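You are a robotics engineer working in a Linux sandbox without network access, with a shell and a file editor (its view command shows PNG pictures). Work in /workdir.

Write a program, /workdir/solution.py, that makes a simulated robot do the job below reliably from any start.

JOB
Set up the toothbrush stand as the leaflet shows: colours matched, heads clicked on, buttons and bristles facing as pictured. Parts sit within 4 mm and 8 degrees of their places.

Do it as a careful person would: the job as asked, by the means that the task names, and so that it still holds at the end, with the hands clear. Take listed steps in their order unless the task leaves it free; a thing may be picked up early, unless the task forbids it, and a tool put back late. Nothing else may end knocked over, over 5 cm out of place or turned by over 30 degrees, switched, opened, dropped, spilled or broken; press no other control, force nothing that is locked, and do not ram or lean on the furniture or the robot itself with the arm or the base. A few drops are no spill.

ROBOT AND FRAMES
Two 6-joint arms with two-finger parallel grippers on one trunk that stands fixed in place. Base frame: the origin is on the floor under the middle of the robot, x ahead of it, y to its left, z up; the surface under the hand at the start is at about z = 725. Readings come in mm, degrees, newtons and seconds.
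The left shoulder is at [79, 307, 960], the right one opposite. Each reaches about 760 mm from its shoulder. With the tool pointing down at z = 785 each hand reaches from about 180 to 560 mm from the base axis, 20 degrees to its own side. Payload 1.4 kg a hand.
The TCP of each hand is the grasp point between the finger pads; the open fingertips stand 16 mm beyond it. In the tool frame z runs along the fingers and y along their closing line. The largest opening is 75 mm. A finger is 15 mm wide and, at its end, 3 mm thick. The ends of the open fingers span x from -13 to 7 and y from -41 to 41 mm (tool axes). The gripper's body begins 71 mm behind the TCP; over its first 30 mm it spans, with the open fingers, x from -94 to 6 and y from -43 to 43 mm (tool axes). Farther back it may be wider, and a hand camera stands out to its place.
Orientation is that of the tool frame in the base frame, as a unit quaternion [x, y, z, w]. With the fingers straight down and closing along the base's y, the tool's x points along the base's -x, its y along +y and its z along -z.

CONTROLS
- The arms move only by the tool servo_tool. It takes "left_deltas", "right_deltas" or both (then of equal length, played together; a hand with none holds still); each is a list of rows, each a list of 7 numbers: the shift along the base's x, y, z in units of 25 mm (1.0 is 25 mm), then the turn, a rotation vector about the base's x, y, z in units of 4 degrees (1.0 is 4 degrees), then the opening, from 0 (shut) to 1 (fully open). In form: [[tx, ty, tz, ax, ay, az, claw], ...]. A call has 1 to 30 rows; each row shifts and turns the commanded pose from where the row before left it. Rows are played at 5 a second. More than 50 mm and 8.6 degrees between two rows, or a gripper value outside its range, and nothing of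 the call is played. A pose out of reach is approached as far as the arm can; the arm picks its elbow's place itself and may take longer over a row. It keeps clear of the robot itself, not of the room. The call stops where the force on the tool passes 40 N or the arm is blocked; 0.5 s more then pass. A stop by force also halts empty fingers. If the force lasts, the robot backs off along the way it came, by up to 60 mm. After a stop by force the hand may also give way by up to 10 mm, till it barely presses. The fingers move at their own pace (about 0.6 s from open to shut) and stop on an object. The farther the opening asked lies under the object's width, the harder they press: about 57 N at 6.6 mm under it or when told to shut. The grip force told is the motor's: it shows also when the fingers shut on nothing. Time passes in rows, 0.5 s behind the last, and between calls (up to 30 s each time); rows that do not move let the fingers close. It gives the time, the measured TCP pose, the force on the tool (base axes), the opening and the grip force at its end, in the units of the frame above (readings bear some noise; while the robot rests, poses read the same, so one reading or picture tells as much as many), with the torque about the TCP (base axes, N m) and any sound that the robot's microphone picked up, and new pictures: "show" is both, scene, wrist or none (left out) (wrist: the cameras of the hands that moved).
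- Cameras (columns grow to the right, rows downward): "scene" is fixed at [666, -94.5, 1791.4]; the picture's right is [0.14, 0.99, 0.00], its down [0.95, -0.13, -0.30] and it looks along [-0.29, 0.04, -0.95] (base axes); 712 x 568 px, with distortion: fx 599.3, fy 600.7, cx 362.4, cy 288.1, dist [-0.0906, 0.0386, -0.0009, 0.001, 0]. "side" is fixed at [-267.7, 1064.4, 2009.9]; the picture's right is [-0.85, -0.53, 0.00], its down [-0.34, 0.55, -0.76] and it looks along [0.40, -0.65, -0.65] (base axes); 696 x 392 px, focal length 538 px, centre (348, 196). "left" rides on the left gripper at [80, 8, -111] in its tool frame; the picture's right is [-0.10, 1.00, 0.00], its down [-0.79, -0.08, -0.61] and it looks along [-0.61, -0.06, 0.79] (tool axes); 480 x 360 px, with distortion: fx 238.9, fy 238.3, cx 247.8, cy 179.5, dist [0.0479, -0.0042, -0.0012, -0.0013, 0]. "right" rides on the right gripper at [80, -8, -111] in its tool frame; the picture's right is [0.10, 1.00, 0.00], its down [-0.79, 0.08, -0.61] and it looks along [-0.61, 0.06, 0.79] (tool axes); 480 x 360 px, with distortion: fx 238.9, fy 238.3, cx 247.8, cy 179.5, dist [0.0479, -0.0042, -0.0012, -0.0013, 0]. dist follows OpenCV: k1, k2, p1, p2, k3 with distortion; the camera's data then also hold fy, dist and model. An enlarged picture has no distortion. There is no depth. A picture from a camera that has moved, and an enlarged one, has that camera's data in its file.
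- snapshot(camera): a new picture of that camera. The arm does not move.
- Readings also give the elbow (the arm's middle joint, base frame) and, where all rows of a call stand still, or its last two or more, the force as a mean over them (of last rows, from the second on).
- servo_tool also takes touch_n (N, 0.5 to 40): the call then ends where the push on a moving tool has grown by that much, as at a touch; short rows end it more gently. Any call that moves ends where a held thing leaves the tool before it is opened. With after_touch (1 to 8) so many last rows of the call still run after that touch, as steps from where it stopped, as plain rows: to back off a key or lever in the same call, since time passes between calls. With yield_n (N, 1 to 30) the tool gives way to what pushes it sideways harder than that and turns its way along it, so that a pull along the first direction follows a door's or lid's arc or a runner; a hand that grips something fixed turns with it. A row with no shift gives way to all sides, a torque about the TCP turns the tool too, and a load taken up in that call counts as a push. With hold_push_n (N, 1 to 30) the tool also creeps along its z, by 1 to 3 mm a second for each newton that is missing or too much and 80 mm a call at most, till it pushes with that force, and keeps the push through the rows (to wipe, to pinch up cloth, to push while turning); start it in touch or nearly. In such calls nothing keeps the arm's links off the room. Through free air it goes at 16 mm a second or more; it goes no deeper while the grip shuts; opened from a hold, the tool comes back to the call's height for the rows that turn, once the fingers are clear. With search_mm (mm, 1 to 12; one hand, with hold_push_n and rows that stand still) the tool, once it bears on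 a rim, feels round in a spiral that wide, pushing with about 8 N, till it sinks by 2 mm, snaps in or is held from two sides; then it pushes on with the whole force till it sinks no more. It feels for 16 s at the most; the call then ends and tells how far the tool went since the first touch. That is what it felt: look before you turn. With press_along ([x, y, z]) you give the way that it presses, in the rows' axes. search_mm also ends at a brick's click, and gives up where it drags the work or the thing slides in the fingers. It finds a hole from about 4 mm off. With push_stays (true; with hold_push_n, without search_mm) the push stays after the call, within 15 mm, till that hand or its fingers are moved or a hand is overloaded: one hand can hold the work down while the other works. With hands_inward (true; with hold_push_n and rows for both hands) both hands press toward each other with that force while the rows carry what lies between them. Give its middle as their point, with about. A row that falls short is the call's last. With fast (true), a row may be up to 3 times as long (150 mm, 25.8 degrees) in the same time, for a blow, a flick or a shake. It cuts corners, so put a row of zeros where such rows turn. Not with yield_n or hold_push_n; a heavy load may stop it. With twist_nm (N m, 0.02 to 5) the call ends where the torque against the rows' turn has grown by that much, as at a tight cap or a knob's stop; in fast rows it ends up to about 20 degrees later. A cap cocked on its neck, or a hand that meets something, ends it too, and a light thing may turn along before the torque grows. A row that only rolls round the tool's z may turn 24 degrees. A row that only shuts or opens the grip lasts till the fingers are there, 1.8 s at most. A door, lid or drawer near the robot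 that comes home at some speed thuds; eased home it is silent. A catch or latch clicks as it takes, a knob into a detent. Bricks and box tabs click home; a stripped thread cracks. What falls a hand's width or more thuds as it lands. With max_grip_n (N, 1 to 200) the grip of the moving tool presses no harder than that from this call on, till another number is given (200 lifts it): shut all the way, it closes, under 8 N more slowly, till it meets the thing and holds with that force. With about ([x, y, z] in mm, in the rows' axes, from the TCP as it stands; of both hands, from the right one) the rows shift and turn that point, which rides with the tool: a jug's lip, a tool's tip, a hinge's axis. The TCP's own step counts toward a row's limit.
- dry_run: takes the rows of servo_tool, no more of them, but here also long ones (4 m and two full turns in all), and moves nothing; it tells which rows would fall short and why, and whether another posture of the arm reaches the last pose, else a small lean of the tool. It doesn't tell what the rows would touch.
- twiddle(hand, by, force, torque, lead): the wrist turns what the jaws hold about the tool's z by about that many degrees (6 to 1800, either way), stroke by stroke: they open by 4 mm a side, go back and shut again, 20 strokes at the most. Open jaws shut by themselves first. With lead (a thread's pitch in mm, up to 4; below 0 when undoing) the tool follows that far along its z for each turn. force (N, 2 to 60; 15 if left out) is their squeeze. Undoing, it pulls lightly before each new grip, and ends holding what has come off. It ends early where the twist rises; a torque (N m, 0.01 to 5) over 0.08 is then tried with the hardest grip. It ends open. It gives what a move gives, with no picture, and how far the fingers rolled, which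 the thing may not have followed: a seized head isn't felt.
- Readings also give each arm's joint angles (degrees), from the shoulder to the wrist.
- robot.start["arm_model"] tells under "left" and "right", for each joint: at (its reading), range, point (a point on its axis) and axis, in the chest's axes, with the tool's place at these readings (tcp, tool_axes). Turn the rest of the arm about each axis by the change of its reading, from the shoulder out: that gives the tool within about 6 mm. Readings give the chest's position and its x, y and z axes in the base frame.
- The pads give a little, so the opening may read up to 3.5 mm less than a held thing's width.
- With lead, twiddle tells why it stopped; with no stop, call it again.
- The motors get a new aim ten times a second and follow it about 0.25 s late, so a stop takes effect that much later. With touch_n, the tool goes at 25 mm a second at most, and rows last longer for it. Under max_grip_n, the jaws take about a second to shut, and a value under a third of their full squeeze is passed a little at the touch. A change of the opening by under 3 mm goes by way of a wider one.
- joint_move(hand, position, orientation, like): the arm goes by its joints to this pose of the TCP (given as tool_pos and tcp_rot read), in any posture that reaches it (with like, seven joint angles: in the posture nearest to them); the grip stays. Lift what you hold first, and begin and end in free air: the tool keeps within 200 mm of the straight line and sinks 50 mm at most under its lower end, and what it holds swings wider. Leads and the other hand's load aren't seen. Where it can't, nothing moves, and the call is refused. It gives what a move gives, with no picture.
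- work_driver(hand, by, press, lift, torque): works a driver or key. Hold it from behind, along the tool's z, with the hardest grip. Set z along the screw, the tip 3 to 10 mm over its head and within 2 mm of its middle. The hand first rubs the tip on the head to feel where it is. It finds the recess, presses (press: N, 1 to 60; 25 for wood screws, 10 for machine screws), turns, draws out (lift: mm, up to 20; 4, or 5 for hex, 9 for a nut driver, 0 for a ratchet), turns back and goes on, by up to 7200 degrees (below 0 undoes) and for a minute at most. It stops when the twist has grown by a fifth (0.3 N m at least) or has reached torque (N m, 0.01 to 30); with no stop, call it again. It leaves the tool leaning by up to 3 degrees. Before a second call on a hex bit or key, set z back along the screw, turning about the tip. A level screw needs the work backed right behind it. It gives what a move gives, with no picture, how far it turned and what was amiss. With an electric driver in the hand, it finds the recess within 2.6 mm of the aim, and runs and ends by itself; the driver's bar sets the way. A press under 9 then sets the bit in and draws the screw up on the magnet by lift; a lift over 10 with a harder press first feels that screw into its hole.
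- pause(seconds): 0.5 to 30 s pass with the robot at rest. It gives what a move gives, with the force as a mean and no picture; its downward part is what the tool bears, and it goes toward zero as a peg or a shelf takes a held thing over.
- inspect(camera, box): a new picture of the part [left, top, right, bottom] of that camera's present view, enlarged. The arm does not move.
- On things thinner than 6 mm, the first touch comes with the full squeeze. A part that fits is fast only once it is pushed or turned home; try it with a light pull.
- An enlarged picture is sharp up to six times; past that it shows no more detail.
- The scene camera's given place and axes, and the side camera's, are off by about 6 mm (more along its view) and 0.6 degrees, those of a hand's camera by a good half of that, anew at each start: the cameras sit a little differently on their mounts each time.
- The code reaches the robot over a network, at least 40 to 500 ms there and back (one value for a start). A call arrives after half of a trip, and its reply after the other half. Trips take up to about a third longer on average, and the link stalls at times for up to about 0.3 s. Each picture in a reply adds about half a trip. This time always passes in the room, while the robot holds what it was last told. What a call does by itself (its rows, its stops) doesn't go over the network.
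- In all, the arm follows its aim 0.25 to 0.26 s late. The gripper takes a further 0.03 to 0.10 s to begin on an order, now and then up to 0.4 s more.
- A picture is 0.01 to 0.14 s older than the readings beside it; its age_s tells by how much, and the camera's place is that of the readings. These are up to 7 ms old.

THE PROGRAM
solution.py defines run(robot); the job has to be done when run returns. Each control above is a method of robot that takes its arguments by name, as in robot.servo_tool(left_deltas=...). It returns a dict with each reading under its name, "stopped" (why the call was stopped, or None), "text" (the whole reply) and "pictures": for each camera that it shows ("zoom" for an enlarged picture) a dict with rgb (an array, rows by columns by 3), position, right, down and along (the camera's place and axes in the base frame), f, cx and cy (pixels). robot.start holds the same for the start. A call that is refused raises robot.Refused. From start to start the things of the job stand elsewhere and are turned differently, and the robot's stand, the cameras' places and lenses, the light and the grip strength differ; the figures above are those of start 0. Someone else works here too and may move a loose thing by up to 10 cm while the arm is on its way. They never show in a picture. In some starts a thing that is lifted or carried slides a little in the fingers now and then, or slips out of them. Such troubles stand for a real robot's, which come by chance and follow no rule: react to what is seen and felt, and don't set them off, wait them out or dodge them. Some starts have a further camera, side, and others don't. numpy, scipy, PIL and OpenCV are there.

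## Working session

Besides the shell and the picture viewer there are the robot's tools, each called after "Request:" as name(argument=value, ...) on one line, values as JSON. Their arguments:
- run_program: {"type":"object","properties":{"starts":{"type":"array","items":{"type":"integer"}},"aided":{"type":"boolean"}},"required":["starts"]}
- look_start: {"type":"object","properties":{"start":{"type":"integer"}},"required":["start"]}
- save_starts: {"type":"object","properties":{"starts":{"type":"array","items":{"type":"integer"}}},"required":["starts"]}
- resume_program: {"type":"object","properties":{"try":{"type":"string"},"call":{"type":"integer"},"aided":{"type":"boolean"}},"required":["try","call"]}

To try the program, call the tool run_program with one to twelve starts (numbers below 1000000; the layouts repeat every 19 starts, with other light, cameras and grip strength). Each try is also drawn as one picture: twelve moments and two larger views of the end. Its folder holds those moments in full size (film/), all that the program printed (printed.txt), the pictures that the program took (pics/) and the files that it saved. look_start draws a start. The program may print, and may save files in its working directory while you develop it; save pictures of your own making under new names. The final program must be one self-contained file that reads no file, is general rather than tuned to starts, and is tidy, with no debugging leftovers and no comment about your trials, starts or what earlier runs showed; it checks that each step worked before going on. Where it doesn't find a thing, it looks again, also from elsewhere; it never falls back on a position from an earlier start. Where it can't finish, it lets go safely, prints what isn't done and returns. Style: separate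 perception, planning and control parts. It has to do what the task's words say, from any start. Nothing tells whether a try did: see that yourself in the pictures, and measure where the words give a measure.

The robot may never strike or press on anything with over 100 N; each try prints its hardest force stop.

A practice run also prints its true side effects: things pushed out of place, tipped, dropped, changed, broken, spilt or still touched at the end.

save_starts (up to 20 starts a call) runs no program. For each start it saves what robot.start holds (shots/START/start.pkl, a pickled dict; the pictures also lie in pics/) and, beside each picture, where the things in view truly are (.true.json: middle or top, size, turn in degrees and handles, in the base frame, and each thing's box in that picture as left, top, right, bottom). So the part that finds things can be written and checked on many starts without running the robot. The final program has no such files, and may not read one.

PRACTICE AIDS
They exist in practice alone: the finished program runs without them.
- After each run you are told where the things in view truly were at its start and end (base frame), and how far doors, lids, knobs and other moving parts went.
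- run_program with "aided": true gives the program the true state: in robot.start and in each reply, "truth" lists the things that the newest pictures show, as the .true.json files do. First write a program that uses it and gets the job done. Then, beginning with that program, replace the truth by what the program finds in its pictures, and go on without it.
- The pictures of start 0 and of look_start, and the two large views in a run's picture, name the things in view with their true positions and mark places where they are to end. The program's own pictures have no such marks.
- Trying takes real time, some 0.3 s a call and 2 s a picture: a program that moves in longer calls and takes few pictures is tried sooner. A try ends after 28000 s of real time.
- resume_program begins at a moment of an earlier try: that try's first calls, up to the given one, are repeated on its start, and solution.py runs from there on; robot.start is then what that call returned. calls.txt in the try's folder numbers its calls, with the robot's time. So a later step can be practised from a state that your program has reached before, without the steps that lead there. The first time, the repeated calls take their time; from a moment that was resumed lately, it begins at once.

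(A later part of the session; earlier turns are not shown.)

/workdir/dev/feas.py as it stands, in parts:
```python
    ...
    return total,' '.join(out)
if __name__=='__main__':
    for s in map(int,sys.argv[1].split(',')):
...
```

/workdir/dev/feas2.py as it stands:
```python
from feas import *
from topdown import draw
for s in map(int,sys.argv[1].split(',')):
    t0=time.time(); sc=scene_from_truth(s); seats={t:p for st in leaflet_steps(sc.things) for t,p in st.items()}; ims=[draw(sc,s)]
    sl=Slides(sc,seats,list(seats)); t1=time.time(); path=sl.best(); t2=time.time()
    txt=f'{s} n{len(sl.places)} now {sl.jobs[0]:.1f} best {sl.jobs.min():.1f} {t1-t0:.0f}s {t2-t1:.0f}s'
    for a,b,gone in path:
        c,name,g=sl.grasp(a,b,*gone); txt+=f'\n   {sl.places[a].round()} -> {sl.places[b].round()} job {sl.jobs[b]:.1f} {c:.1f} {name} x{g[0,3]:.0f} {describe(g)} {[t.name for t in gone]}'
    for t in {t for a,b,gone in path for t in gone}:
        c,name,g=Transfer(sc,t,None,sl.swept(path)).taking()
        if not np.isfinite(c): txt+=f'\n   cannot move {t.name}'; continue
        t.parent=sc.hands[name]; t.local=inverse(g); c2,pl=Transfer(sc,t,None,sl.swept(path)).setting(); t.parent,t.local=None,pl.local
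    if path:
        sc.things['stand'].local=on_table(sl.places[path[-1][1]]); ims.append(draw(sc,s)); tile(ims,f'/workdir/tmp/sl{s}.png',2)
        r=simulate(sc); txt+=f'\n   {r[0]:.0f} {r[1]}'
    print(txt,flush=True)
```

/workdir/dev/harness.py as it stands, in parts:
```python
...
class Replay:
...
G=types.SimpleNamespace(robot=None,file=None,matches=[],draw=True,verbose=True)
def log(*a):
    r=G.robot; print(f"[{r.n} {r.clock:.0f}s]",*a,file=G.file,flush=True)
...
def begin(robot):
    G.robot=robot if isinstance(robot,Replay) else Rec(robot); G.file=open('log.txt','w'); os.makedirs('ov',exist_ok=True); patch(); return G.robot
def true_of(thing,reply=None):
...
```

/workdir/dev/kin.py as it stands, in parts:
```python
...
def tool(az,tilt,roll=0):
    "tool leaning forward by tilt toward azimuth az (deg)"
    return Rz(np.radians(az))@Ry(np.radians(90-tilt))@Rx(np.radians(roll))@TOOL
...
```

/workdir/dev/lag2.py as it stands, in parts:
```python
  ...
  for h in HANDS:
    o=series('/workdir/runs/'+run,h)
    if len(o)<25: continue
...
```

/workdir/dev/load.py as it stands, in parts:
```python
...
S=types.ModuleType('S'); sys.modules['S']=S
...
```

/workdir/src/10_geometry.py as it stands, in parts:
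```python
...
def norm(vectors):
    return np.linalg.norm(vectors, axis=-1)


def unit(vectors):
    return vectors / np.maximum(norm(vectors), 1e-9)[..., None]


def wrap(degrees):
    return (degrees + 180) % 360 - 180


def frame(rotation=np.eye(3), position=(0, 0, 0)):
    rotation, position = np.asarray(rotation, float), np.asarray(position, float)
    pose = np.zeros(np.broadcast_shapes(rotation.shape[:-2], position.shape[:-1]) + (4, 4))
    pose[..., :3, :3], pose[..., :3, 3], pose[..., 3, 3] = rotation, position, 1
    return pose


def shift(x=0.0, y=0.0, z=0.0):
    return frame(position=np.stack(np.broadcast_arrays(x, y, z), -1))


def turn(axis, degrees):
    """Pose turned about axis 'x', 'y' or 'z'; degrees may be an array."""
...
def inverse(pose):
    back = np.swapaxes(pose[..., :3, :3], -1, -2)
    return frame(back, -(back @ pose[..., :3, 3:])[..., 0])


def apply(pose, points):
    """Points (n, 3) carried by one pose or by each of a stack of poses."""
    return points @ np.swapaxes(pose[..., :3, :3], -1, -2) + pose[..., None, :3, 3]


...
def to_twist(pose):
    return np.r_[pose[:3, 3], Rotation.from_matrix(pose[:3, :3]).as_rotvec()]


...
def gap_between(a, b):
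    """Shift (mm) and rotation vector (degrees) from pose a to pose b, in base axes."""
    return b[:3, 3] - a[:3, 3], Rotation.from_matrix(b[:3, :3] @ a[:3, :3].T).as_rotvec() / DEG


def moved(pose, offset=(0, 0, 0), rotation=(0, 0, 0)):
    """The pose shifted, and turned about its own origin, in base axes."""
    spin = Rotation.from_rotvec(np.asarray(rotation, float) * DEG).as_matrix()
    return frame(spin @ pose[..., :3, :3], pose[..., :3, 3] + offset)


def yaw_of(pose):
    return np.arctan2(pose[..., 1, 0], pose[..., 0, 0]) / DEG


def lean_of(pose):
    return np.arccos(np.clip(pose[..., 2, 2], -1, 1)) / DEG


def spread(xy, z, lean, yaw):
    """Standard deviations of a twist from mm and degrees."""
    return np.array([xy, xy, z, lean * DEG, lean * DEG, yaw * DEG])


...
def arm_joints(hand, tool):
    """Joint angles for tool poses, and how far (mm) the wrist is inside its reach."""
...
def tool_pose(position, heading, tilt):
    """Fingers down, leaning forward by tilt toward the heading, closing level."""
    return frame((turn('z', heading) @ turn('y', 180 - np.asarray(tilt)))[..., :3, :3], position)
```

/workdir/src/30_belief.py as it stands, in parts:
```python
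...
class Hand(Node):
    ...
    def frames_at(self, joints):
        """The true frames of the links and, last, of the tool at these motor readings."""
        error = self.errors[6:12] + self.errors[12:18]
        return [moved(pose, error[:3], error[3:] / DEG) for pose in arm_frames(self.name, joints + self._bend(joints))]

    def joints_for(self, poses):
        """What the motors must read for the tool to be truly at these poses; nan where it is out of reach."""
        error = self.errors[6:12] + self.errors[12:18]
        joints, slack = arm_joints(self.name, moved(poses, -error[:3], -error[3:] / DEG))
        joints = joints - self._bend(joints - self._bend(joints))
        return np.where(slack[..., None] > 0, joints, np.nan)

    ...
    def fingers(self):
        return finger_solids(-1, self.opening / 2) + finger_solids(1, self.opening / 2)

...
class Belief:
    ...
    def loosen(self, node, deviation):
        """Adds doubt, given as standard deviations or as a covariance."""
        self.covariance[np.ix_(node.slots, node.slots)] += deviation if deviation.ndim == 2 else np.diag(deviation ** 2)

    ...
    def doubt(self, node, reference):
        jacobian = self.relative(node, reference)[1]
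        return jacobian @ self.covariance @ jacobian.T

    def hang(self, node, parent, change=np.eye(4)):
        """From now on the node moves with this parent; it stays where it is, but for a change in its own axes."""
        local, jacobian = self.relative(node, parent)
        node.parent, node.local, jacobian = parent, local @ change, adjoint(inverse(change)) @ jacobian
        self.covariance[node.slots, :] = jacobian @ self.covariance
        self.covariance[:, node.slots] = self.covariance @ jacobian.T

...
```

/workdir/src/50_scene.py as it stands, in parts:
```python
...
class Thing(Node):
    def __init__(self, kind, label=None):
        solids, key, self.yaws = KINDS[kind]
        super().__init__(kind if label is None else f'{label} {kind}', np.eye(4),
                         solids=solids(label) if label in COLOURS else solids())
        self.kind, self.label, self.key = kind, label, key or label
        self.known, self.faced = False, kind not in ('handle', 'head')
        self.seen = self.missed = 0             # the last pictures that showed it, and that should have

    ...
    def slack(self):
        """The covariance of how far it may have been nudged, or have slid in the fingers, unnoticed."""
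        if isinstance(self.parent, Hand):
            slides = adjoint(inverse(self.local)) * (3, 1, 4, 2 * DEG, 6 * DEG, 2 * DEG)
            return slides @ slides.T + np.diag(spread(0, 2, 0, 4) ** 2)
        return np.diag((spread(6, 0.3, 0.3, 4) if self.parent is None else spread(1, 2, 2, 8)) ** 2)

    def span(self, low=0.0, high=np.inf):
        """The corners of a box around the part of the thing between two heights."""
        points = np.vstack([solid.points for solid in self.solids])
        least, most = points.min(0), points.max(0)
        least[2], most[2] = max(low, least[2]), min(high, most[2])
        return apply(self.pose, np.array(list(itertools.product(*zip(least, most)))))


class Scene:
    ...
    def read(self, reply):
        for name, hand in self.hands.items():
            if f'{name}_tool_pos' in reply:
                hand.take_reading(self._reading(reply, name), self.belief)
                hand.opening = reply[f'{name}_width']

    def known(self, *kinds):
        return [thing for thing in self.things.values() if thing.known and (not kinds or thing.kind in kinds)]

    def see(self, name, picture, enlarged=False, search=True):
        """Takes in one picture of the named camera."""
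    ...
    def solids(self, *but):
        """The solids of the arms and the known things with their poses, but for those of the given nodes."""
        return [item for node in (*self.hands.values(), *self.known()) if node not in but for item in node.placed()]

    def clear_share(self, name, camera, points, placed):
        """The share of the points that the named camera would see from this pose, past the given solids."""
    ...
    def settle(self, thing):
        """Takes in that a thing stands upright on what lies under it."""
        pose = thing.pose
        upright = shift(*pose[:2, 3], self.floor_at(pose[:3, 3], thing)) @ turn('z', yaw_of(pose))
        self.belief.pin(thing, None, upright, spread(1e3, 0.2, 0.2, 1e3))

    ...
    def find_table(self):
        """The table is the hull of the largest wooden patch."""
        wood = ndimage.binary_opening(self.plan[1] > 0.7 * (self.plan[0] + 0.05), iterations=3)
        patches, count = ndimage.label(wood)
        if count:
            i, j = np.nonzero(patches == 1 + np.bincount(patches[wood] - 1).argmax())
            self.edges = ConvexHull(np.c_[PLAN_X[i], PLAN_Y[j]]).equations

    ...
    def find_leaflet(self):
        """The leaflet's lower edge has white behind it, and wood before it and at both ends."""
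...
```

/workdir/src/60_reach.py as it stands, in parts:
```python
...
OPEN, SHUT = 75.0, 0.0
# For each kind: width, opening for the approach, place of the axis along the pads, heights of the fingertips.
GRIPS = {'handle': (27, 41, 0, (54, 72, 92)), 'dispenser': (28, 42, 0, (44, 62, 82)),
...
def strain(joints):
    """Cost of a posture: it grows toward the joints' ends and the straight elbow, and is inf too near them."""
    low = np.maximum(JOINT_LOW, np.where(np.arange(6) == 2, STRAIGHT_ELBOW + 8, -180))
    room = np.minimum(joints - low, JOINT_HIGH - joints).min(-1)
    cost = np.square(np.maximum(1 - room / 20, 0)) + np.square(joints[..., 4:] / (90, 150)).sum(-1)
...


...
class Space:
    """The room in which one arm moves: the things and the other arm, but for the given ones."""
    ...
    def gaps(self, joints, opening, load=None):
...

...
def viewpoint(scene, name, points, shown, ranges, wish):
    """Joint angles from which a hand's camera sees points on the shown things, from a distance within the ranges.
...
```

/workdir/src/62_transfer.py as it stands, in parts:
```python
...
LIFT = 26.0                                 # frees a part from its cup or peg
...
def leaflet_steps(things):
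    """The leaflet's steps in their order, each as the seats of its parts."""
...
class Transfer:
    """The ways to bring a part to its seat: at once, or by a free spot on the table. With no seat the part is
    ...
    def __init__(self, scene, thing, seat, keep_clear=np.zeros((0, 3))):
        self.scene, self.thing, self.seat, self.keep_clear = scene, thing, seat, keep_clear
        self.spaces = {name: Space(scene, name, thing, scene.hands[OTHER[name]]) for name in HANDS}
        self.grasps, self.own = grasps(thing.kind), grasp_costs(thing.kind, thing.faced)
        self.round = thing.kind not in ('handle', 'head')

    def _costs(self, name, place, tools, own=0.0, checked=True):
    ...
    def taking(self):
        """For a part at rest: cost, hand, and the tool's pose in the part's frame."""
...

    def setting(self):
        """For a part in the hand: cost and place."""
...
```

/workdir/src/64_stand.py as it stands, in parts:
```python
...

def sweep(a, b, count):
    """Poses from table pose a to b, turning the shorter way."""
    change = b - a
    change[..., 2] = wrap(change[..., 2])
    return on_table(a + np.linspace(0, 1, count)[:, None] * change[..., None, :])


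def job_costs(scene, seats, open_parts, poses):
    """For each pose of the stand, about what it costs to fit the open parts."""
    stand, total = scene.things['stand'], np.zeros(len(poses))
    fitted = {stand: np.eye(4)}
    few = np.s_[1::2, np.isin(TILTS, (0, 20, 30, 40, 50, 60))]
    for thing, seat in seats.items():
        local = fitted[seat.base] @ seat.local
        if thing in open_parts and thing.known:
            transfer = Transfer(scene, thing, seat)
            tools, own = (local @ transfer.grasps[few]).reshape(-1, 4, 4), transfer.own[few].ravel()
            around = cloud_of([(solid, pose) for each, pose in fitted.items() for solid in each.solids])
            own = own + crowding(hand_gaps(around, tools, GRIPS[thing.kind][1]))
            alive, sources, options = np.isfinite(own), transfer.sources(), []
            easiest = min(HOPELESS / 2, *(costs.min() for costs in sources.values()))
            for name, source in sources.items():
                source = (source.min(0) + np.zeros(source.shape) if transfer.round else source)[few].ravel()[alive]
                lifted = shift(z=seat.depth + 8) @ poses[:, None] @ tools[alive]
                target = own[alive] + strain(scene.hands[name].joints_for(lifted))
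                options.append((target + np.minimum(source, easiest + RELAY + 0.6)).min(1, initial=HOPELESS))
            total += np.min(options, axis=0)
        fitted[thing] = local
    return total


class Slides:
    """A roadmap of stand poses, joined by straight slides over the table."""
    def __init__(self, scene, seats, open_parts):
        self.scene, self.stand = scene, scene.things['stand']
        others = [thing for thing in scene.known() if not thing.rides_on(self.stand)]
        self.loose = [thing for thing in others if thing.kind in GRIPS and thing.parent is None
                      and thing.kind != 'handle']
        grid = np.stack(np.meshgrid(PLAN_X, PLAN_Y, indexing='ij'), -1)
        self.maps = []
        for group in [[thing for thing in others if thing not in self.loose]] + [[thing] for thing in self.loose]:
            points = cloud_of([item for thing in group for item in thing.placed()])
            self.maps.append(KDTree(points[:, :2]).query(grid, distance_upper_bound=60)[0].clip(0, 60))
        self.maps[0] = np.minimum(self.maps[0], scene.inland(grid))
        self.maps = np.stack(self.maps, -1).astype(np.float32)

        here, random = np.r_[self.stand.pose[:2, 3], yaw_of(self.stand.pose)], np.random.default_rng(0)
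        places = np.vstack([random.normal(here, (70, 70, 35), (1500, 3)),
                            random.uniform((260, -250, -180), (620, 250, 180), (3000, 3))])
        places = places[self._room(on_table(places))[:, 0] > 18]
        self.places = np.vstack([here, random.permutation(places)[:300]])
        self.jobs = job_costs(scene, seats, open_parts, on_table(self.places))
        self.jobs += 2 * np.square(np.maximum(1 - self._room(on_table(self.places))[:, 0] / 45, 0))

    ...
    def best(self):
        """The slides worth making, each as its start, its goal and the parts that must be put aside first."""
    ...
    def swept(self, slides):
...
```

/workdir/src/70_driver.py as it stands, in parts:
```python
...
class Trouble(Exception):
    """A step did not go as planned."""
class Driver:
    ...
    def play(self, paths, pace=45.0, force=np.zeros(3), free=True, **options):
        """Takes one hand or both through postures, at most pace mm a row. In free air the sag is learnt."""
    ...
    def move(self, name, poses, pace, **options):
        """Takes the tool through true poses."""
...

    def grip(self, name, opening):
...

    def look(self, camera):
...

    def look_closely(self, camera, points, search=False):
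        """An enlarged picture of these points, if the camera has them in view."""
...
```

```bash
cd /workdir; cat > src/80_worker.py <<'EOF'
# =====================================================================
# Control, part 2: the skills. Each checks its result and raises Trouble if
# it did not work.
# =====================================================================

SIDE = {'left': 1, 'right': -1}
# Places of the left hand as (x, y, z, heading, tilt), above everything on the table; the right one mirrors them.
PARKED = (230, 500, 1030, 45, 20)
ROUND_VIEWS = [(330, 150, 1010, -25, 5), (300, 380, 1010, 10, 0), (321, 300, 1020, 0, 20)]
# For each kind: how exactly (mm) it is brought over its seat, and the push (N) that takes it home.
FITS = {'handle': (1.0, 3), 'dispenser': (1.0, 3), 'beaker': (1.3, 2), 'ring': (0.7, 2), 'head': (0.6, 13)}
PECKS = [(0, 0), (0, 0), (1.8, 0), (-1.8, 0), (0, 1.8), (0, -1.8), (3.4, 0), (-3.4, 0)]


def posture(name, x, y, z, heading, tilt):
    return arm_joints(name, tool_pose((x, SIDE[name] * y, z), SIDE[name] * heading, tilt))[0]


class Worker:
    def __init__(self, robot):
        self.scene = Scene(robot.start)
        self.driver, self.hands, self.belief = Driver(robot, self.scene), self.scene.hands, self.scene.belief
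        self.fixed_cameras = [camera for camera in self.scene.cameras if camera not in HANDS]
        self.snapped = set()
        for camera in ('scene', *HANDS):
            self.scene.see(camera, robot.start['pictures'][camera])

    # ----- getting about -----

    def way(self, name, goal):
        hand = self.hands[name]
        if np.isnan(goal).any():
            raise Trouble(f'a pose is out of the {name} arm\'s reach')
        opening = hand.opening if hand.held else max(hand.opening, self.driver.claw[name])
        way = Space(self.scene, name).way(goal, opening)
        if way is None and not self.parked(OTHER[name]):
            self.park(OTHER[name], ask=False)
            way = Space(self.scene, name).way(goal, opening)
        if way is None:
            raise Trouble(f'no free way for the {name} arm')
        return way

    def parked(self, name):
        return np.abs(self.hands[name].joints - posture(name, *PARKED)).max() < 5

    def park(self, name, ask=True):
        if not self.parked(name):
            goal = posture(name, *PARKED)
            way = self.way(name, goal) if ask else Space(self.scene, name).way(goal, self.hands[name].opening)
            if way is not None:
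                self.driver.play({name: way})

    def make_room(self, name, pose):
        """Parks the other arm if it is near this hand's work."""
        other, joints = self.hands[OTHER[name]], self.hands[name].joints_for(pose[None])
        alone = Space(self.scene, name, *self.scene.known())
        if norm(other.pose[:3, 3] - pose[:3, 3]) < 220 or not alone.gaps(np.nan_to_num(joints), OPEN)[0] > FAR - 1:
            self.park(other.name)

    def approach(self, name, goal, watched):
        """Goes to a pose that depends on the watched things, and looks at them once more before it gets there."""
        hand = self.hands[name]
        for _ in range(3):
            pose, count = goal(), self.scene.count
            self.make_room(name, pose)
            way = self.way(name, hand.joints_for(pose))
            far = np.nonzero(norm(hand.frames_at(way)[-1][:, :3, 3] - pose[:3, 3]) > 70)[0]
            halt = far[-1] + 2 if len(far) else 0
            if halt:
                self.driver.play({name: way[:halt]})
                self.check_hold(name)
            self.driver.look(name)
            self.check_seen(watched, count)
            offset, rotation = gap_between(pose, goal())
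            if norm(offset) < 14 and norm(rotation) < 6:
                rest = moved(hand.frames_at(way[halt:])[-1], offset)
                return self.driver.move(name, [*rest[:-1], goal()], 30)
        raise Trouble('the goal keeps moving')

    # ----- looking -----

    def look_around(self):
        """Both hands look over the whole table, and so do the fixed cameras."""
        if self.scene.edges is not None:
            for name in HANDS:
                self.park(name)
        for name, hand in self.hands.items():
            if not hand.held:
                self.driver.claw[name] = SHUT
        for view in (*ROUND_VIEWS, PARKED):
            self.driver.play({name: [posture(name, *view)] for name in HANDS}, 40)
            for camera in self.fixed_cameras if view is PARKED else HANDS:
                self.driver.look(camera)
        if not self.scene.things['leaflet'].known:
            self.scene.find_table()
            self.scene.find_leaflet()

    def look_at(self, thing, wish):
        """Brings a free hand's camera to a clear view of the thing."""
        points = apply(thing.pose, np.vstack([solid.centre for solid in thing.solids]))
        for name in sorted(HANDS, key=lambda name: norm(ARM_BASE[name] - points[0])):
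            joints = None if self.hands[name].held else viewpoint(self.scene, name, points, [thing], (170, 420), wish)
            if joints is not None:
                self.driver.claw[name] = OPEN
                self.driver.play({name: self.way(name, joints)})
                self.driver.look(name)
                self.driver.look_closely(name, thing.span(), search=True)
                return name
        return None

    def second_view(self, name, points, shown):
        """Has the other hand's camera watch the points from across this hand's line of sight."""
        other, cameras, middle = OTHER[name], self.scene.cameras, points.mean(0)
        first = unit((cameras[name].pose[:3, 3] - middle) * (1, 1, 0))
        second = cameras[other].pose[:3, 3] - middle
        share = self.scene.clear_share(other, cameras[other].pose, points, self.scene.solids(*shown))
        if share < 0.6 or norm(second) > 520 or abs(unit(second) @ first) > 0.7:
            joints = viewpoint(self.scene, other, points, shown, (300, 520),
                               lambda ways: 2 * np.square(ways @ first) + np.square(ways[:, 2]))
            way = None if joints is None else Space(self.scene, other).way(joints, OPEN)
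            if way is None:
                return []
            self.driver.claw[other] = OPEN
            self.driver.play({other: way})
        self.driver.look(other)
        return [other]

    def check_seen(self, things, since):
        for thing in things:
            if thing.lost and thing.missed > since:
                raise Trouble(f'the {thing.name} is not where it was')

    def align(self, name, goal, cameras, focus, tolerance, height, tries):
        """Looks closely and corrects until the tool is within the tolerance sideways, and in height."""
        hand = self.hands[name]
        for attempt in range(tries + 1):
            for camera in cameras:
                self.driver.look_closely(camera, focus())
            offset, rotation = gap_between(hand.pose, goal())
            if norm(offset) > 16 or norm(rotation) > 12:
                raise Trouble('the work has shifted')
            if attempt == tries or (norm(offset[:2]) < tolerance and abs(offset[2]) < height and norm(rotation) < 1.5):
                return
            self.driver.move(name, [goal()], 8)

    # ----- taking -----

    def check_hold(self, name):
        hand = self.hands[name]
        if hand.held and hand.opening < GRIPS[hand.held.kind][0] - 8:
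            raise Trouble(f'the {hand.held.name} is no longer in the fingers')

    def grasp(self, thing, name, grasp):
        """Closes the fingers on a thing with the tool at this pose in its frame."""
        hand, (width, opening, *_), count = self.hands[name], GRIPS[thing.kind], self.scene.count
        if thing.kind != 'stand':           # turns of the thing about its own axis must not swing the hand about
            attitude = yaw_of(thing.pose) if thing.round else None

        def goal(back=0.0):
            pose = thing.pose
            if thing.round:
                pose = pose @ turn('z', attitude - yaw_of(pose))
            return pose @ grasp @ shift(z=-back)

        def focus():
            return thing.span() if thing.kind != 'stand' else apply(goal(), 30 * np.vstack([np.eye(3), -np.eye(3)]))

        self.driver.claw[name] = opening
        self.approach(name, lambda: goal(BACK_OFF), [thing])
        try:
            self.driver.look(name)
            self.align(name, lambda: goal(BACK_OFF), [name], focus, 2.5, 5, 2)
            if thing.lost or thing.seen <= count:
                thing.missed = self.scene.count
                raise Trouble(f'the {thing.name} is not where it was')
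            self.driver.move(name, [goal(BACK_OFF / 2), goal()], 9)
            self.align(name, goal, [name], focus, 1.2, 1.3 if thing.kind in ('ring', 'head') else 3, 2)
            self.check_seen([thing], count)
            if not -8 < self.driver.grip(name, SHUT) - width < 3:
                self.belief.loosen(thing, thing.slack())
                raise Trouble(f'the fingers did not close well on the {thing.name}')
        except Trouble:
            self.withdraw(name, opening)
            raise
        self.belief.hang(thing, hand)
        self.belief.loosen(thing, thing.slack() / 16)
        hand.held = thing
        self.snapped.discard(thing)

    def take(self, thing, name, grasp):
        self.grasp(thing, name, grasp)
        start = self.hands[name].pose
        self.driver.move(name, [moved(start, LIFT * part * UP) for part in (0.3, 0.6, 1)], 6)
        self.check_hold(name)
        self.belief.loosen(thing, thing.slack() / 16)
        self.driver.look_closely(name, thing.span())

    def withdraw(self, name, opening):
        """Opens the fingers and draws them back from between things."""
        hand = self.hands[name]
        self.driver.grip(name, opening)
        postures = hand.joints_for(hand.pose @ shift(z=-np.linspace(0, BACK_OFF, 6)[1:]))
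        self.driver.play({name: postures[np.isfinite(strain(postures))]}, 10)

    # ----- setting down -----

    def relax(self, name):
        """Takes all push off the tool."""
        self.driver.play({name: [self.hands[name].joints]}, 8, free=False)

    def release(self, name, base):
        hand = self.hands[name]
        thing, opening = hand.held, GRIPS[hand.held.kind][1]
        self.relax(name)
        self.belief.hang(thing, base)
        self.belief.loosen(thing, spread(1.5, 2.5, 2, 3))
        hand.held = None
        self.withdraw(name, opening)
        if base is None:
            self.scene.settle(thing)
        thing.missed = self.scene.count
        thing.seen = min(thing.seen, thing.missed - 1)
        self.driver.look(name)
        self.driver.look_closely(name, thing.span())

    def put(self, thing, place):
        name = thing.parent.name
        hand, watched = self.hands[name], [place.base] if place.base else []
        attitude = yaw_of(place.pose @ inverse(thing.local))

        def goal(height, aside=(0, 0, 0)):
            pose = place.pose
            if thing.round:
                pose = pose @ turn('z', attitude - yaw_of(pose @ inverse(thing.local)))
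            return moved(pose @ shift(z=height) @ inverse(thing.local), aside)

        self.belief.loosen(thing, thing.slack() / 16)
        self.approach(name, lambda: goal(place.depth + 22), watched)
        self.check_hold(name)
        self.driver.look(name)
        if place.base is None:
            self.align(name, lambda: goal(22), [name], thing.span, 6, 6, 1)
            self.driver.move(name, [goal(10), goal(0)], 4, free=False)
            self.driver.move(name, [goal(0)], 4, force=-2.5 * UP, free=False)
        else:
            try:
                self.insert(thing, place, goal)
            except Trouble:
                if hand.opening > GRIPS[thing.kind][0] - 8:
                    rise = (goal(place.depth + 12) - hand.pose)[2, 3]
                    self.driver.move(name, [moved(hand.pose, max(rise, 0) * part * UP) for part in (0.3, 0.6, 1)], 6)
                raise
        self.release(name, place.base)

    def insert(self, thing, place, goal):
        """Lowers the held thing into its seat. Where it bears on the rim, it is lifted and tried again beside."""
        name, depth, (tolerance, push) = thing.parent.name, place.depth, FITS[thing.kind]
        hand, count, cameras = self.hands[name], self.scene.count, [name]

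        def height():
            return (inverse(place.pose) @ thing.pose)[2, 3]

        def focus():
            seat = apply(place.pose, np.array([(x, y, -12) for x in (-14, 14) for y in (-14, 14)]))
            return np.vstack([thing.span(high=30), seat])

        if thing.kind in ('ring', 'head'):
            points = np.vstack([apply(place.pose, np.outer((-20, -10, 0, 8, 16), UP)), thing.pose[:3, 3]])
            cameras = self.second_view(name, points, [thing, place.base]) + cameras
        forward = unit(np.cross(hand.pose[:3, 1], UP))
        for along, across in PECKS:
            aside = along * forward + across * np.cross(UP, forward)
            self.driver.move(name, [goal(depth + 7, aside)], 6)
            self.align(name, lambda: goal(depth + 7, aside), cameras, focus, tolerance, 3.5, 4)
            self.check_seen([place.base], count)
            self.driver.move(name, [goal(depth, aside), goal(depth - 10, aside)], 3, free=False)
            if height() > depth - 5.5:
                self.driver.move(name, [goal(depth - 10, aside)], 4, force=-2.5 * UP, free=False)
            self.check_hold(name)
            if height() < depth - 5.5 and self.press_home(thing, lambda: goal(0, aside), height, push):
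                return
            self.relax(name)
            self.driver.move(name, [moved(hand.pose, (depth + 7 - height()) * UP)], 5, free=False)
            self.belief.loosen(thing, thing.slack() / 16)
        raise Trouble(f'the {thing.name} does not go into its seat')

    def press_home(self, thing, goal, height, push):
        name = thing.parent.name
        self.driver.move(name, [goal()], 4, free=False)
        for force in (push, 1.5 * push):
            if thing.kind == 'head' and 'snap' in self.driver.heard:
                break
            self.driver.move(name, [goal()], 4, force=-force * UP, free=False)
            if thing.kind != 'head' and height() < 4:
                return True
        if thing.kind == 'head' and 'snap' in self.driver.heard:
            self.snapped.add(thing)
        return thing in self.snapped

    # ----- sliding the stand -----

    def slide(self, name, grasp, goal):
        """Slides the stand over the table to a table pose."""
        stand, hand = self.scene.things['stand'], self.hands[name]
        self.grasp(stand, name, grasp)
        try:
            for _ in range(2):
                poses = sweep(table_pose(stand.pose), goal, 13)
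                self.driver.move(name, poses[1:] @ inverse(poses[0]) @ hand.pose, 12, free=False)
                self.belief.loosen(stand, stand.slack() / 4)
                self.driver.look(name)
                miss = goal - table_pose(stand.pose)
                if norm(miss[:2]) < 12 and abs(wrap(miss[2])) < 5:
                    break
        finally:
            self.release(name, None)

    def recover(self):
        """After trouble: notes what is no longer in the fingers."""
        for name, hand in self.hands.items():
            if hand.held and self.driver.grip(name, SHUT) < GRIPS[hand.held.kind][0] - 8:
                self.belief.hang(hand.held, None)
                hand.held.known, hand.held = False, None


EOF
cat > src/90_job.py <<'EOF'
# =====================================================================
# The job: the leaflet's steps in their order, each checked by sight.
# =====================================================================


class Job:
    def __init__(self, robot):
        self.worker = Worker(robot)
        self.scene, self.things = self.worker.scene, self.worker.scene.things
        self.steps = leaflet_steps(self.things)
        self.seats = {thing: seat for step in self.steps for thing, seat in step.items()}

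    def seated(self, thing):
        seat = self.seats[thing]
        if thing.lost or thing.parent is not seat.base or (thing.kind == 'head' and thing not in self.worker.snapped):
            return False
        error = inverse(seat.pose) @ thing.pose
        return norm(error[:3, 3]) < 3.5 and lean_of(error) < 6 and (thing.round or abs(yaw_of(error)) < 6)

    def open_parts(self):
        return [thing for thing in self.seats if not self.seated(thing)]

    def find(self, thing):
        """Looks again, from ever other sides, until it is known where the thing is and where its front is."""
        tried = [np.array([1.0, 0, 0])]
        for attempt in range(5):
            if thing.known and (thing.lost or not thing.faced):
                name = self.worker.look_at(thing, lambda ways: 2 * (ways @ np.transpose(tried)).max(1) + ways[:, 2] ** 2)
                if name:
                    tried.append(unit(self.scene.cameras[name].pose[:3, 3] - thing.pose[:3, 3]))
            if thing.lost:
                if attempt == 1 and thing.parent is not None:
                    self.scene.belief.hang(thing, None)
                self.worker.look_around()
            if not thing.lost and thing.faced:
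                return
        raise Trouble(f'the {thing.name} is not to be found')

    def carry(self, thing, seat, keep_clear=np.zeros((0, 3))):
        """One move of a part: into its seat, or to a spot on the table."""
        if not isinstance(thing.parent, Hand):
            cost, name, grasp = Transfer(self.scene, thing, seat, keep_clear).taking()
            if not np.isfinite(cost):
                raise Trouble(f'the hands can\'t bring the {thing.name} to its place')
            self.worker.take(thing, name, grasp)
        cost, place = Transfer(self.scene, thing, seat, keep_clear).setting()
        if not np.isfinite(cost):
            cost, place = Transfer(self.scene, thing, None, keep_clear).setting()
        if not np.isfinite(cost):
            raise Trouble(f'no place for the {thing.name}')
        self.worker.put(thing, place)

    def repeat(self, act, done, attempts):
        """Acts until done; trouble is noted and the next attempt begins from what is seen then."""
        for _ in range(attempts):
            if done():
                return True
            try:
                act()
            except Trouble as trouble:
                print(f'Trying again: {trouble}.')
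                self.worker.recover()
        return done()

    def fit(self, thing):
        def act():
            if not isinstance(thing.parent, Hand):
                self.worker.driver.look('scene')
                for each in (*(other for other in self.scene.known() if other.lost), self.seats[thing].base, thing):
                    self.find(each)
            if not self.seated(thing):
                self.carry(thing, self.seats[thing])

        return self.repeat(act, lambda: self.seated(thing), 8)

    def arrange_stand(self):
        """Slides the stand to where the hands reach its seats, if that is worth it."""
        self.arranged = False

        def act():
            for thing in self.things.values():
                if thing.kind != 'leaflet':
                    self.find(thing)
            slides = Slides(self.scene, self.seats, self.open_parts())
            path = slides.best()
            for start, goal, in_the_way in path:
                for thing in in_the_way:
                    self.carry(thing, None, slides.swept(path))
                cost, name, grasp = slides.grasp(start, goal)
                if not np.isfinite(cost):
                    raise Trouble('the stand can\'t be gripped')
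                self.worker.slide(name, grasp, slides.places[goal])
            self.arranged = True

        self.repeat(act, lambda: self.arranged, 4)

    def run(self):
        self.worker.look_around()
        self.arrange_stand()
        for step in self.steps:
            for thing in step:
                self.fit(thing)
        for name in HANDS:
            self.worker.park(name)
        print('Not done:', [thing.name for thing in self.open_parts()])


def run(robot):
    Job(robot).run()
EOF
python3 - <<'EOF'
p='src/50_scene.py'; s=open(p).read()
s=s.replace("""        self.known, self.faced = False, kind not in ('handle', 'head')
""","""        self.round = kind in ('ring', 'dispenser', 'beaker')
        self.known, self.faced = False, kind not in ('handle', 'head')
""")
open(p,'w').write(s)
p='src/62_transfer.py'; s=open(p).read()
s=s.replace("        self.round = thing.kind not in ('handle', 'head')\n","").replace("self.round","self.thing.round")
open(p,'w').write(s)
p='src/64_stand.py'; s=open(p).read()
s=s.replace("transfer.round","thing.round")
s=s.replace("def sweep(a","def table_pose(pose):\n    return np.r_[pose[:2, 3], yaw_of(pose)]\n\n\ndef sweep(a")
s=s.replace("np.r_[self.stand.pose[:2, 3], yaw_of(self.stand.pose)]","table_pose(self.stand.pose)")
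open(p,'w').write(s)
p='src/80_worker.py'; s=open(p).read()
s=s.replace("""        if thing.kind != 'stand':           # turns of the thing about its own axis must not swing the hand about
            attitude = yaw_of(thing.pose) if thing.round else None
""","""        attitude = yaw_of(thing.pose)
""")
open(p,'w').write(s)
EOF
cat > dev/trace.py <<'EOF'
"Development tracing of the worker."
from harness import *
def wrap_method(cls,name,before=None,after=None):
    f=getattr(cls,name)
    def g(self,*a,**k):
        if before: before(self,*a,**k)
        t=time.process_time()
        try: r=f(self,*a,**k)
        except S.Trouble as e:
            if not getattr(e,'told',0): log('TROUBLE in',name,':',e); e.told=1
            raise
        if after: after(self,r,time.process_time()-t,*a,**k)
        return r
    setattr(cls,name,g)
def describe(g):
    y=g[:3,1]; hd=np.arctan2(y[1],y[0])/DEG-90; z=(turn('z',-hd)@g)[:3,2]; return f"hd{wrap(hd):.0f} t{np.arctan2(z[0],-z[2])/DEG:.0f} at{g[:3,3].round()}"
def rel(sc,a,pose,base):
    P=inverse(pose)@a.pose; C=np.sqrt(np.diag(sc.belief.doubt(a,base)))
    return f"rel {P[:3,3].round(1)} rot {(to_twist(P)[3:]/DEG).round(1)} sd {C[:3].round(1)}"
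def install():
    W=S.Worker; S.print=lambda *a:(log(*a),builtins.print(*a))
    wrap_method(S.Transfer,'taking',after=lambda s,r,t:log(f'PLAN {s.thing.name} {r[0]:.1f} {r[1]}',describe(s.thing.pose@r[2]) if r[1] else '',f'{t:.0f}s'))
    wrap_method(S.Transfer,'setting',after=lambda s,r,t:log(f'  set {r[0]:.1f}',r[1] and (r[1].base and r[1].base.name,describe(r[1].pose@inverse(s.thing.local))),f'{t:.0f}s'))
    wrap_method(S.Slides,'best',after=lambda s,r,t:log(f'SLIDES job {s.jobs[0]:.1f}',s.places[0].round(),[(s.places[b].round(),round(s.jobs[b],1),[x.name for x in g]) for a,b,g in r],f'{t:.0f}s'))
    wrap_method(S.Space,'way',after=lambda s,r,t,*a:log('   way',s.hand.name,None if r is None else len(r),f'{t:.1f}s') if r is None or t>4 else None)
    wrap_method(W,'look_around',after=lambda s,r,t:log('AROUND lost:',[x.name for x in s.scene.things.values() if x.lost]))
    wrap_method(W,'look_at',after=lambda s,r,t,th,w:log('LOOK AT',th.name,r,'lost' if th.lost else '','' if th.faced else 'unfaced'))
    wrap_method(W,'second_view',after=lambda s,r,t,*a:log('   second view',r,[describe(s.hands[n].pose) for n in r]))
    wrap_method(W,'grasp',after=lambda s,r,t,th,n,g:log('  gripped',th.name,'w',s.hands[n].opening,'in hand',(inverse(g)@inverse(th.local))[:3,3].round(1) if not th.round else ''))
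    wrap_method(W,'take',after=lambda s,r,t,th,n,g:log('  lifted',describe(inverse(th.local)),'plan',describe(g),true_of(th)))
    def put_before(s,th,pl): G.put=(th,pl)
    def put_after(s,r,t,th,pl): log('  PUT',th.name,rel(s.scene,th,pl.pose,pl.base),'LOST' if th.lost else '',true_of(th)); G.put=None
    G.put=None; wrap_method(W,'put',put_before,put_after)
    def moved_(d,r,t,name,poses,pace,**k):
        if pace>8 or not G.put or d.scene.hands[name].held is None: return
        th,pl=G.put; log('    move',rel(d.scene,th,pl.pose,pl.base),'push',-k.get('force',np.zeros(3))[2],'F',d.reply[name+'_force'],d.heard)
    wrap_method(S.Driver,'move',after=moved_)
    def aligned(s,r,t,name,goal,*a):
        o,q=gap_between(s.hands[name].pose,goal()); log('    aligned',o.round(1),q.round(1),rel(s.scene,G.put[0],G.put[1].pose,G.put[1].base) if G.put else '')
    wrap_method(W,'align',after=aligned)
    wrap_method(W,'slide',before=lambda s,n,g,goal:log('SLIDE',n,describe(g),goal.round()),after=lambda s,r,t,n,g,goal:log('  slid to',S.table_pose(s.scene.things['stand'].pose).round(),true_of(s.scene.things['stand'])))
    for n in ('approach','insert','way','recover'): wrap_method(W,n)
def run(robot):
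    robot=begin(robot); install(); t=time.process_time()
    try: S.run(robot)
    except Exception: log(traceback.format_exc()); print(traceback.format_exc())
    log('END cpu',round(time.process_time()-t))
if __name__=='__main__':
    os.makedirs('/workdir/tmp/replay',exist_ok=True); os.chdir('/workdir/tmp/replay')
    try: run(Replay('/workdir/runs/'+sys.argv[1]))
    except Replay.End as e: print(e)
EOF
mv dev/trace.py dev/tracer.py
cat > solution.py <<'EOF'
import sys; sys.path.insert(0,'/workdir/dev')
from tracer import run
EOF
cd dev; python3 -c "import tracer" && timeout 300 python3 feas2.py 9,14
```

```text
9 n301 now 47.9 best 13.0 8s 21s
   [ 698.   47. -101.] -> [ 723. -118.  -66.] job 78.9 3.0 right x50 t60 []
   [ 723. -118.  -66.] -> [540. -26. -56.] job 14.5 1.1 right x-8 t50 ['beaker']
   14 0.0Lt20 0.0Lt20 0.2Lt30 | 1.4Rt30 1.5Rt30 1.4Rt30 | 0.8Rt30 0.8Rt30 0.8Rt30 | 3.3Lt80 | 4.1Lt20Rt40 |
14 n301 now 71.0 best 26.9 7s 4s
   [603.   3.  15.] -> [490. -16. -49.] job 27.0 0.5 right x-63 t20 []
   30 0.1Lt20 0.2Lt10 0.2Lt20 | 1.2Rt20 Xs 1.3Rt20 | 0.6Rt20 0.6Rt20 0.5Rt20 | 4.5Lt30Rt50 | 0.3Rt30 |
```

Request:
run_program(starts=[38,36,21,30], aided=true)

```text
start 38: the program ran to its end; ended at 1437 s after 727 calls; force stops 1, the hardest at 40 N; side effects: none; picture: runs/013_start38/film.png
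truly, at the start (base frame, mm): toothbrush stand middle [377.0, -76.0, 755.0], turned -78.0 degrees; toothbrush handle middle [374.0, 147.0, 805.0], turned -100.0 degrees; marker ring middle [328.0, -414.0, 729.0], turned -177.0 degrees; toothbrush handle middle [396.0, 275.0, 805.0], turned -100.0 degrees; marker ring middle [310.0, -317.0, 729.0], turned 138.0 degrees; toothbrush handle middle [385.0, 211.0, 805.0], turned -100.0 degrees; marker ring middle [590.0, -397.0, 729.0], turned -113.0 degrees; toothpaste dispenser middle [517.0, 175.0, 783.0], turned -85.0 degrees; rinsing beaker middle [508.0, 14.0, 763.0], turned -155.0 degrees; brush head middle [440.0, -320.0, 768.0], turned -90.0 degrees; brush head middle [440.0, -370.0, 768.0], turned -90.0 degrees; brush head middle [440.0, -420.0, 768.0], turned -90.0 degrees; handle holder middle [385.0, 211.0, 735.0], turned -100.0 degrees; brush head rack middle [415.0, -370.0, 736.0], turned -90.0 degrees
truly, at the end (base frame, mm): toothbrush stand middle [378.0, -76.0, 755.0], turned -78.0 degrees; toothbrush handle middle [355.0, 39.0, 811.0], turned -78.0 degrees; marker ring middle [355.0, 39.0, 863.0], turned -118.0 degrees; toothbrush handle middle [366.0, -15.0, 811.0], turned -79.0 degrees; marker ring middle [366.0, -15.0, 863.0], turned 173.0 degrees; toothbrush handle middle [377.0, -69.0, 811.0], turned -75.0 degrees; marker ring middle [377.0, -68.0, 863.0], turned -76.0 degrees; toothpaste dispenser middle [388.0, -122.0, 795.0], turned -65.0 degrees; rinsing beaker middle [402.0, -185.0, 775.0], turned -128.0 degrees; brush head middle [352.0, 39.0, 903.0], turned -82.0 degrees; brush head middle [363.0, -16.0, 903.0], turned -61.0 degrees; brush head middle [375.0, -69.0, 903.0], turned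 -82.0 degrees; brush head rack middle [416.0, -371.0, 736.0], turned -90.0 degrees; handle holder middle [384.0, 211.0, 735.0], turned -100.0 degrees
Trying again: stopped in row 7 (right hand): the force on the tool passed its limit at 40 N (the readings are from after the stop); the commanded pose is now the measured one.
Trying again: the purple ring is not where it was.
Trying again: the green handle is not where it was.
Trying again: the beaker does not go into its seat.
Trying again: the beaker does not go into its seat.
Trying again: the beaker does not go into its seat.
Not done: ['second head']

start 36: the program ran to its end; ended at 793 s after 403 calls; force stops 0; side effects: none; picture: runs/013_start36/film.png
truly, at the start (base frame, mm): toothbrush stand middle [417.0, -141.0, 755.0], turned -98.0 degrees; toothbrush handle middle [362.0, 132.0, 805.0], turned -105.0 degrees; marker ring middle [548.0, -266.0, 729.0], turned -164.0 degrees; toothbrush handle middle [396.0, 257.0, 805.0], turned -105.0 degrees; marker ring middle [581.0, -400.0, 729.0], turned 159.0 degrees; toothbrush handle middle [379.0, 195.0, 805.0], turned -105.0 degrees; marker ring middle [461.0, -452.0, 729.0], turned 171.0 degrees; toothpaste dispenser middle [527.0, 11.0, 783.0], turned -125.0 degrees; rinsing beaker middle [278.0, -262.0, 763.0], turned 80.0 degrees; brush head middle [386.0, -390.0, 768.0], turned -93.0 degrees; brush head middle [383.0, -440.0, 768.0], turned -93.0 degrees; brush head middle [380.0, -490.0, 768.0], turned -93.0 degrees; brush head rack middle [358.0, -438.0, 736.0], turned -93.0 degrees; handle holder middle [379.0, 195.0, 735.0], turned -105.0 degrees
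truly, at the end (base frame, mm): toothbrush stand middle [417.0, -141.0, 755.0], turned -98.0 degrees; toothbrush handle middle [434.0, -25.0, 811.0], turned -97.0 degrees; marker ring middle [434.0, -25.0, 863.0], turned -130.0 degrees; toothbrush handle middle [426.0, -78.0, 811.0], turned -98.0 degrees; marker ring middle [426.0, -78.0, 863.0], turned -166.0 degrees; toothbrush handle middle [418.0, -134.0, 811.0], turned -97.0 degrees; marker ring middle [418.0, -134.0, 863.0], turned -156.0 degrees; toothpaste dispenser middle [410.0, -188.0, 795.0], turned -110.0 degrees; rinsing beaker middle [402.0, -251.0, 775.0], turned 24.0 degrees; brush head middle [431.0, -25.0, 903.0], turned -96.0 degrees; brush head middle [423.0, -78.0, 903.0], turned -97.0 degrees; brush head middle [415.0, -134.0, 903.0], turned -96.0 degrees; brush head rack middle [358.0, -439.0, 736.0], turned -93.0 degrees
Trying again: the green handle is not where it was.
Not done: ['first head', 'second head']

start 21: the program ran to its end; ended at 3221 s after 1728 calls; force stops 0; side effects: none; picture: runs/013_start21/film.png
truly, at the start (base frame, mm): toothbrush stand middle [457.0, 118.0, 755.0], turned -171.0 degrees; toothbrush handle middle [321.0, 254.0, 805.0], turned -113.0 degrees; marker ring middle [383.0, -42.0, 729.0], turned 95.0 degrees; toothbrush handle middle [371.0, 374.0, 805.0], turned -113.0 degrees; marker ring middle [494.0, -379.0, 729.0], turned -23.0 degrees; toothbrush handle middle [346.0, 314.0, 805.0], turned -113.0 degrees; marker ring middle [542.0, -265.0, 729.0], turned -176.0 degrees; toothpaste dispenser middle [541.0, 254.0, 783.0], turned -72.0 degrees; rinsing beaker middle [542.0, -75.0, 763.0], turned -144.0 degrees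; brush head middle [427.0, -190.0, 768.0], turned -62.0 degrees; brush head middle [450.0, -234.0, 768.0], turned -62.0 degrees; brush head middle [474.0, -278.0, 768.0], turned -62.0 degrees; handle holder middle [346.0, 314.0, 735.0], turned -113.0 degrees; brush head rack middle [428.0, -246.0, 736.0], turned -62.0 degrees
truly, at the end (base frame, mm): toothbrush stand middle [321.0, -2.0, 755.0], turned -116.0 degrees; toothbrush handle middle [372.0, 105.0, 811.0], turned -114.0 degrees; marker ring middle [372.0, 105.0, 863.0], turned 120.0 degrees; toothbrush handle middle [348.0, 55.0, 811.0], turned -116.0 degrees; marker ring middle [349.0, 55.0, 863.0], turned 54.0 degrees; toothbrush handle middle [325.0, 6.0, 811.0], turned -115.0 degrees; marker ring middle [325.0, 6.0, 863.0], turned -106.0 degrees; toothpaste dispenser middle [541.0, 254.0, 783.0], turned -72.0 degrees; rinsing beaker middle [542.0, -75.0, 763.0], turned -144.0 degrees; brush head middle [370.0, 106.0, 903.0], turned -116.0 degrees; brush head middle [346.0, 56.0, 903.0], turned -116.0 degrees; brush head middle [322.0, 7.0, 903.0], turned -112.0 degrees; handle holder middle [344.0, 314.0, 735.0], turned -113.0 degrees; brush head rack middle [428.0, -245.0, 736.0], turned -62.0 degrees
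Trying again: the purple handle is not where it was.
Trying again: the purple handle is not where it was.
Trying again: the third head does not go into its seat.
Trying again: the third head does not go into its seat.
Trying again: the orange ring is not to be found.
Trying again: the orange ring is not to be found.
Trying again: the orange ring is not to be found.
Trying again: the orange ring is not to be found.
Trying again: the orange ring is not to be found.
Trying again: the orange ring is not to be found.
Trying again: the orange ring is not to be found.
Trying again: the orange ring is not to be found.
Trying again: the orange ring is not to be found.
Trying again: the orange ring is not to be found.
Trying again: the orange ring is not to be found.
Trying again: the orange ring is not to be found.
Trying again: the orange ring is not to be found.
Trying again: the orange ring is not to be found.
Trying again: the orange ring is not to be found.
Trying again: the orange ring is not to be found.
Not done: ['green ring', 'orange ring', 'second head', 'dispenser', 'beaker']

start 30: the program ran to its end; ended at 1420 s after 904 calls; force stops 0; side effects: none; picture: runs/013_start30/film.png
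truly, at the start (base frame, mm): toothbrush stand middle [529.0, 80.0, 755.0], turned 7.0 degrees; toothbrush handle middle [386.0, 228.0, 805.0], turned -79.0 degrees; marker ring middle [387.0, -231.0, 729.0], turned 35.0 degrees; toothbrush handle middle [361.0, 355.0, 805.0], turned -79.0 degrees; marker ring middle [662.0, -398.0, 729.0], turned 6.0 degrees; toothbrush handle middle [374.0, 291.0, 805.0], turned -79.0 degrees; marker ring middle [575.0, -346.0, 729.0], turned 54.0 degrees; toothpaste dispenser middle [490.0, 297.0, 783.0], turned -88.0 degrees; rinsing beaker middle [482.0, -69.0, 763.0], turned 165.0 degrees; brush head middle [540.0, -153.0, 768.0], turned -81.0 degrees; brush head middle [548.0, -202.0, 768.0], turned -81.0 degrees; brush head middle [556.0, -251.0, 768.0], turned -81.0 degrees; brush head rack middle [523.0, -206.0, 736.0], turned -81.0 degrees; handle holder middle [374.0, 291.0, 735.0], turned -79.0 degrees
truly, at the end (base frame, mm): toothbrush stand middle [490.0, 61.0, 755.0], turned 12.0 degrees; toothbrush handle middle [375.0, 38.0, 811.0], turned 14.0 degrees; marker ring middle [375.0, 39.0, 863.0], turned 51.0 degrees; toothbrush handle middle [428.0, 49.0, 811.0], turned 11.0 degrees; marker ring middle [429.0, 49.0, 863.0], turned 57.0 degrees; toothbrush handle middle [482.0, 60.0, 811.0], turned 3.0 degrees; marker ring middle [482.0, 60.0, 863.0], turned 54.0 degrees; toothpaste dispenser middle [537.0, 71.0, 795.0], turned -166.0 degrees; rinsing beaker middle [599.0, 84.0, 775.0], turned 180.0 degrees; brush head middle [376.0, 35.0, 903.0], turned 15.0 degrees; brush head middle [502.0, -115.0, 732.0], turned 88.0 degrees; brush head middle [482.0, 57.0, 903.0], turned 4.0 degrees; handle holder middle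 [373.0, 291.0, 735.0], turned -79.0 degrees
Trying again: the green ring is not where it was.
Trying again: the work has shifted.
Trying again: stopped in row 19 (right hand): the held thing left the tool; the commanded pose is now the measured one.
Trying again: the second head is not to be found.
Trying again: the second head is not to be found.
Trying again: the second head is not to be found.
Trying again: the second head is not to be found.
Trying again: the second head is not to be found.
Trying again: the second head is not to be found.
Trying again: the second head is not to be found.
Not done: ['purple handle', 'second head']
```

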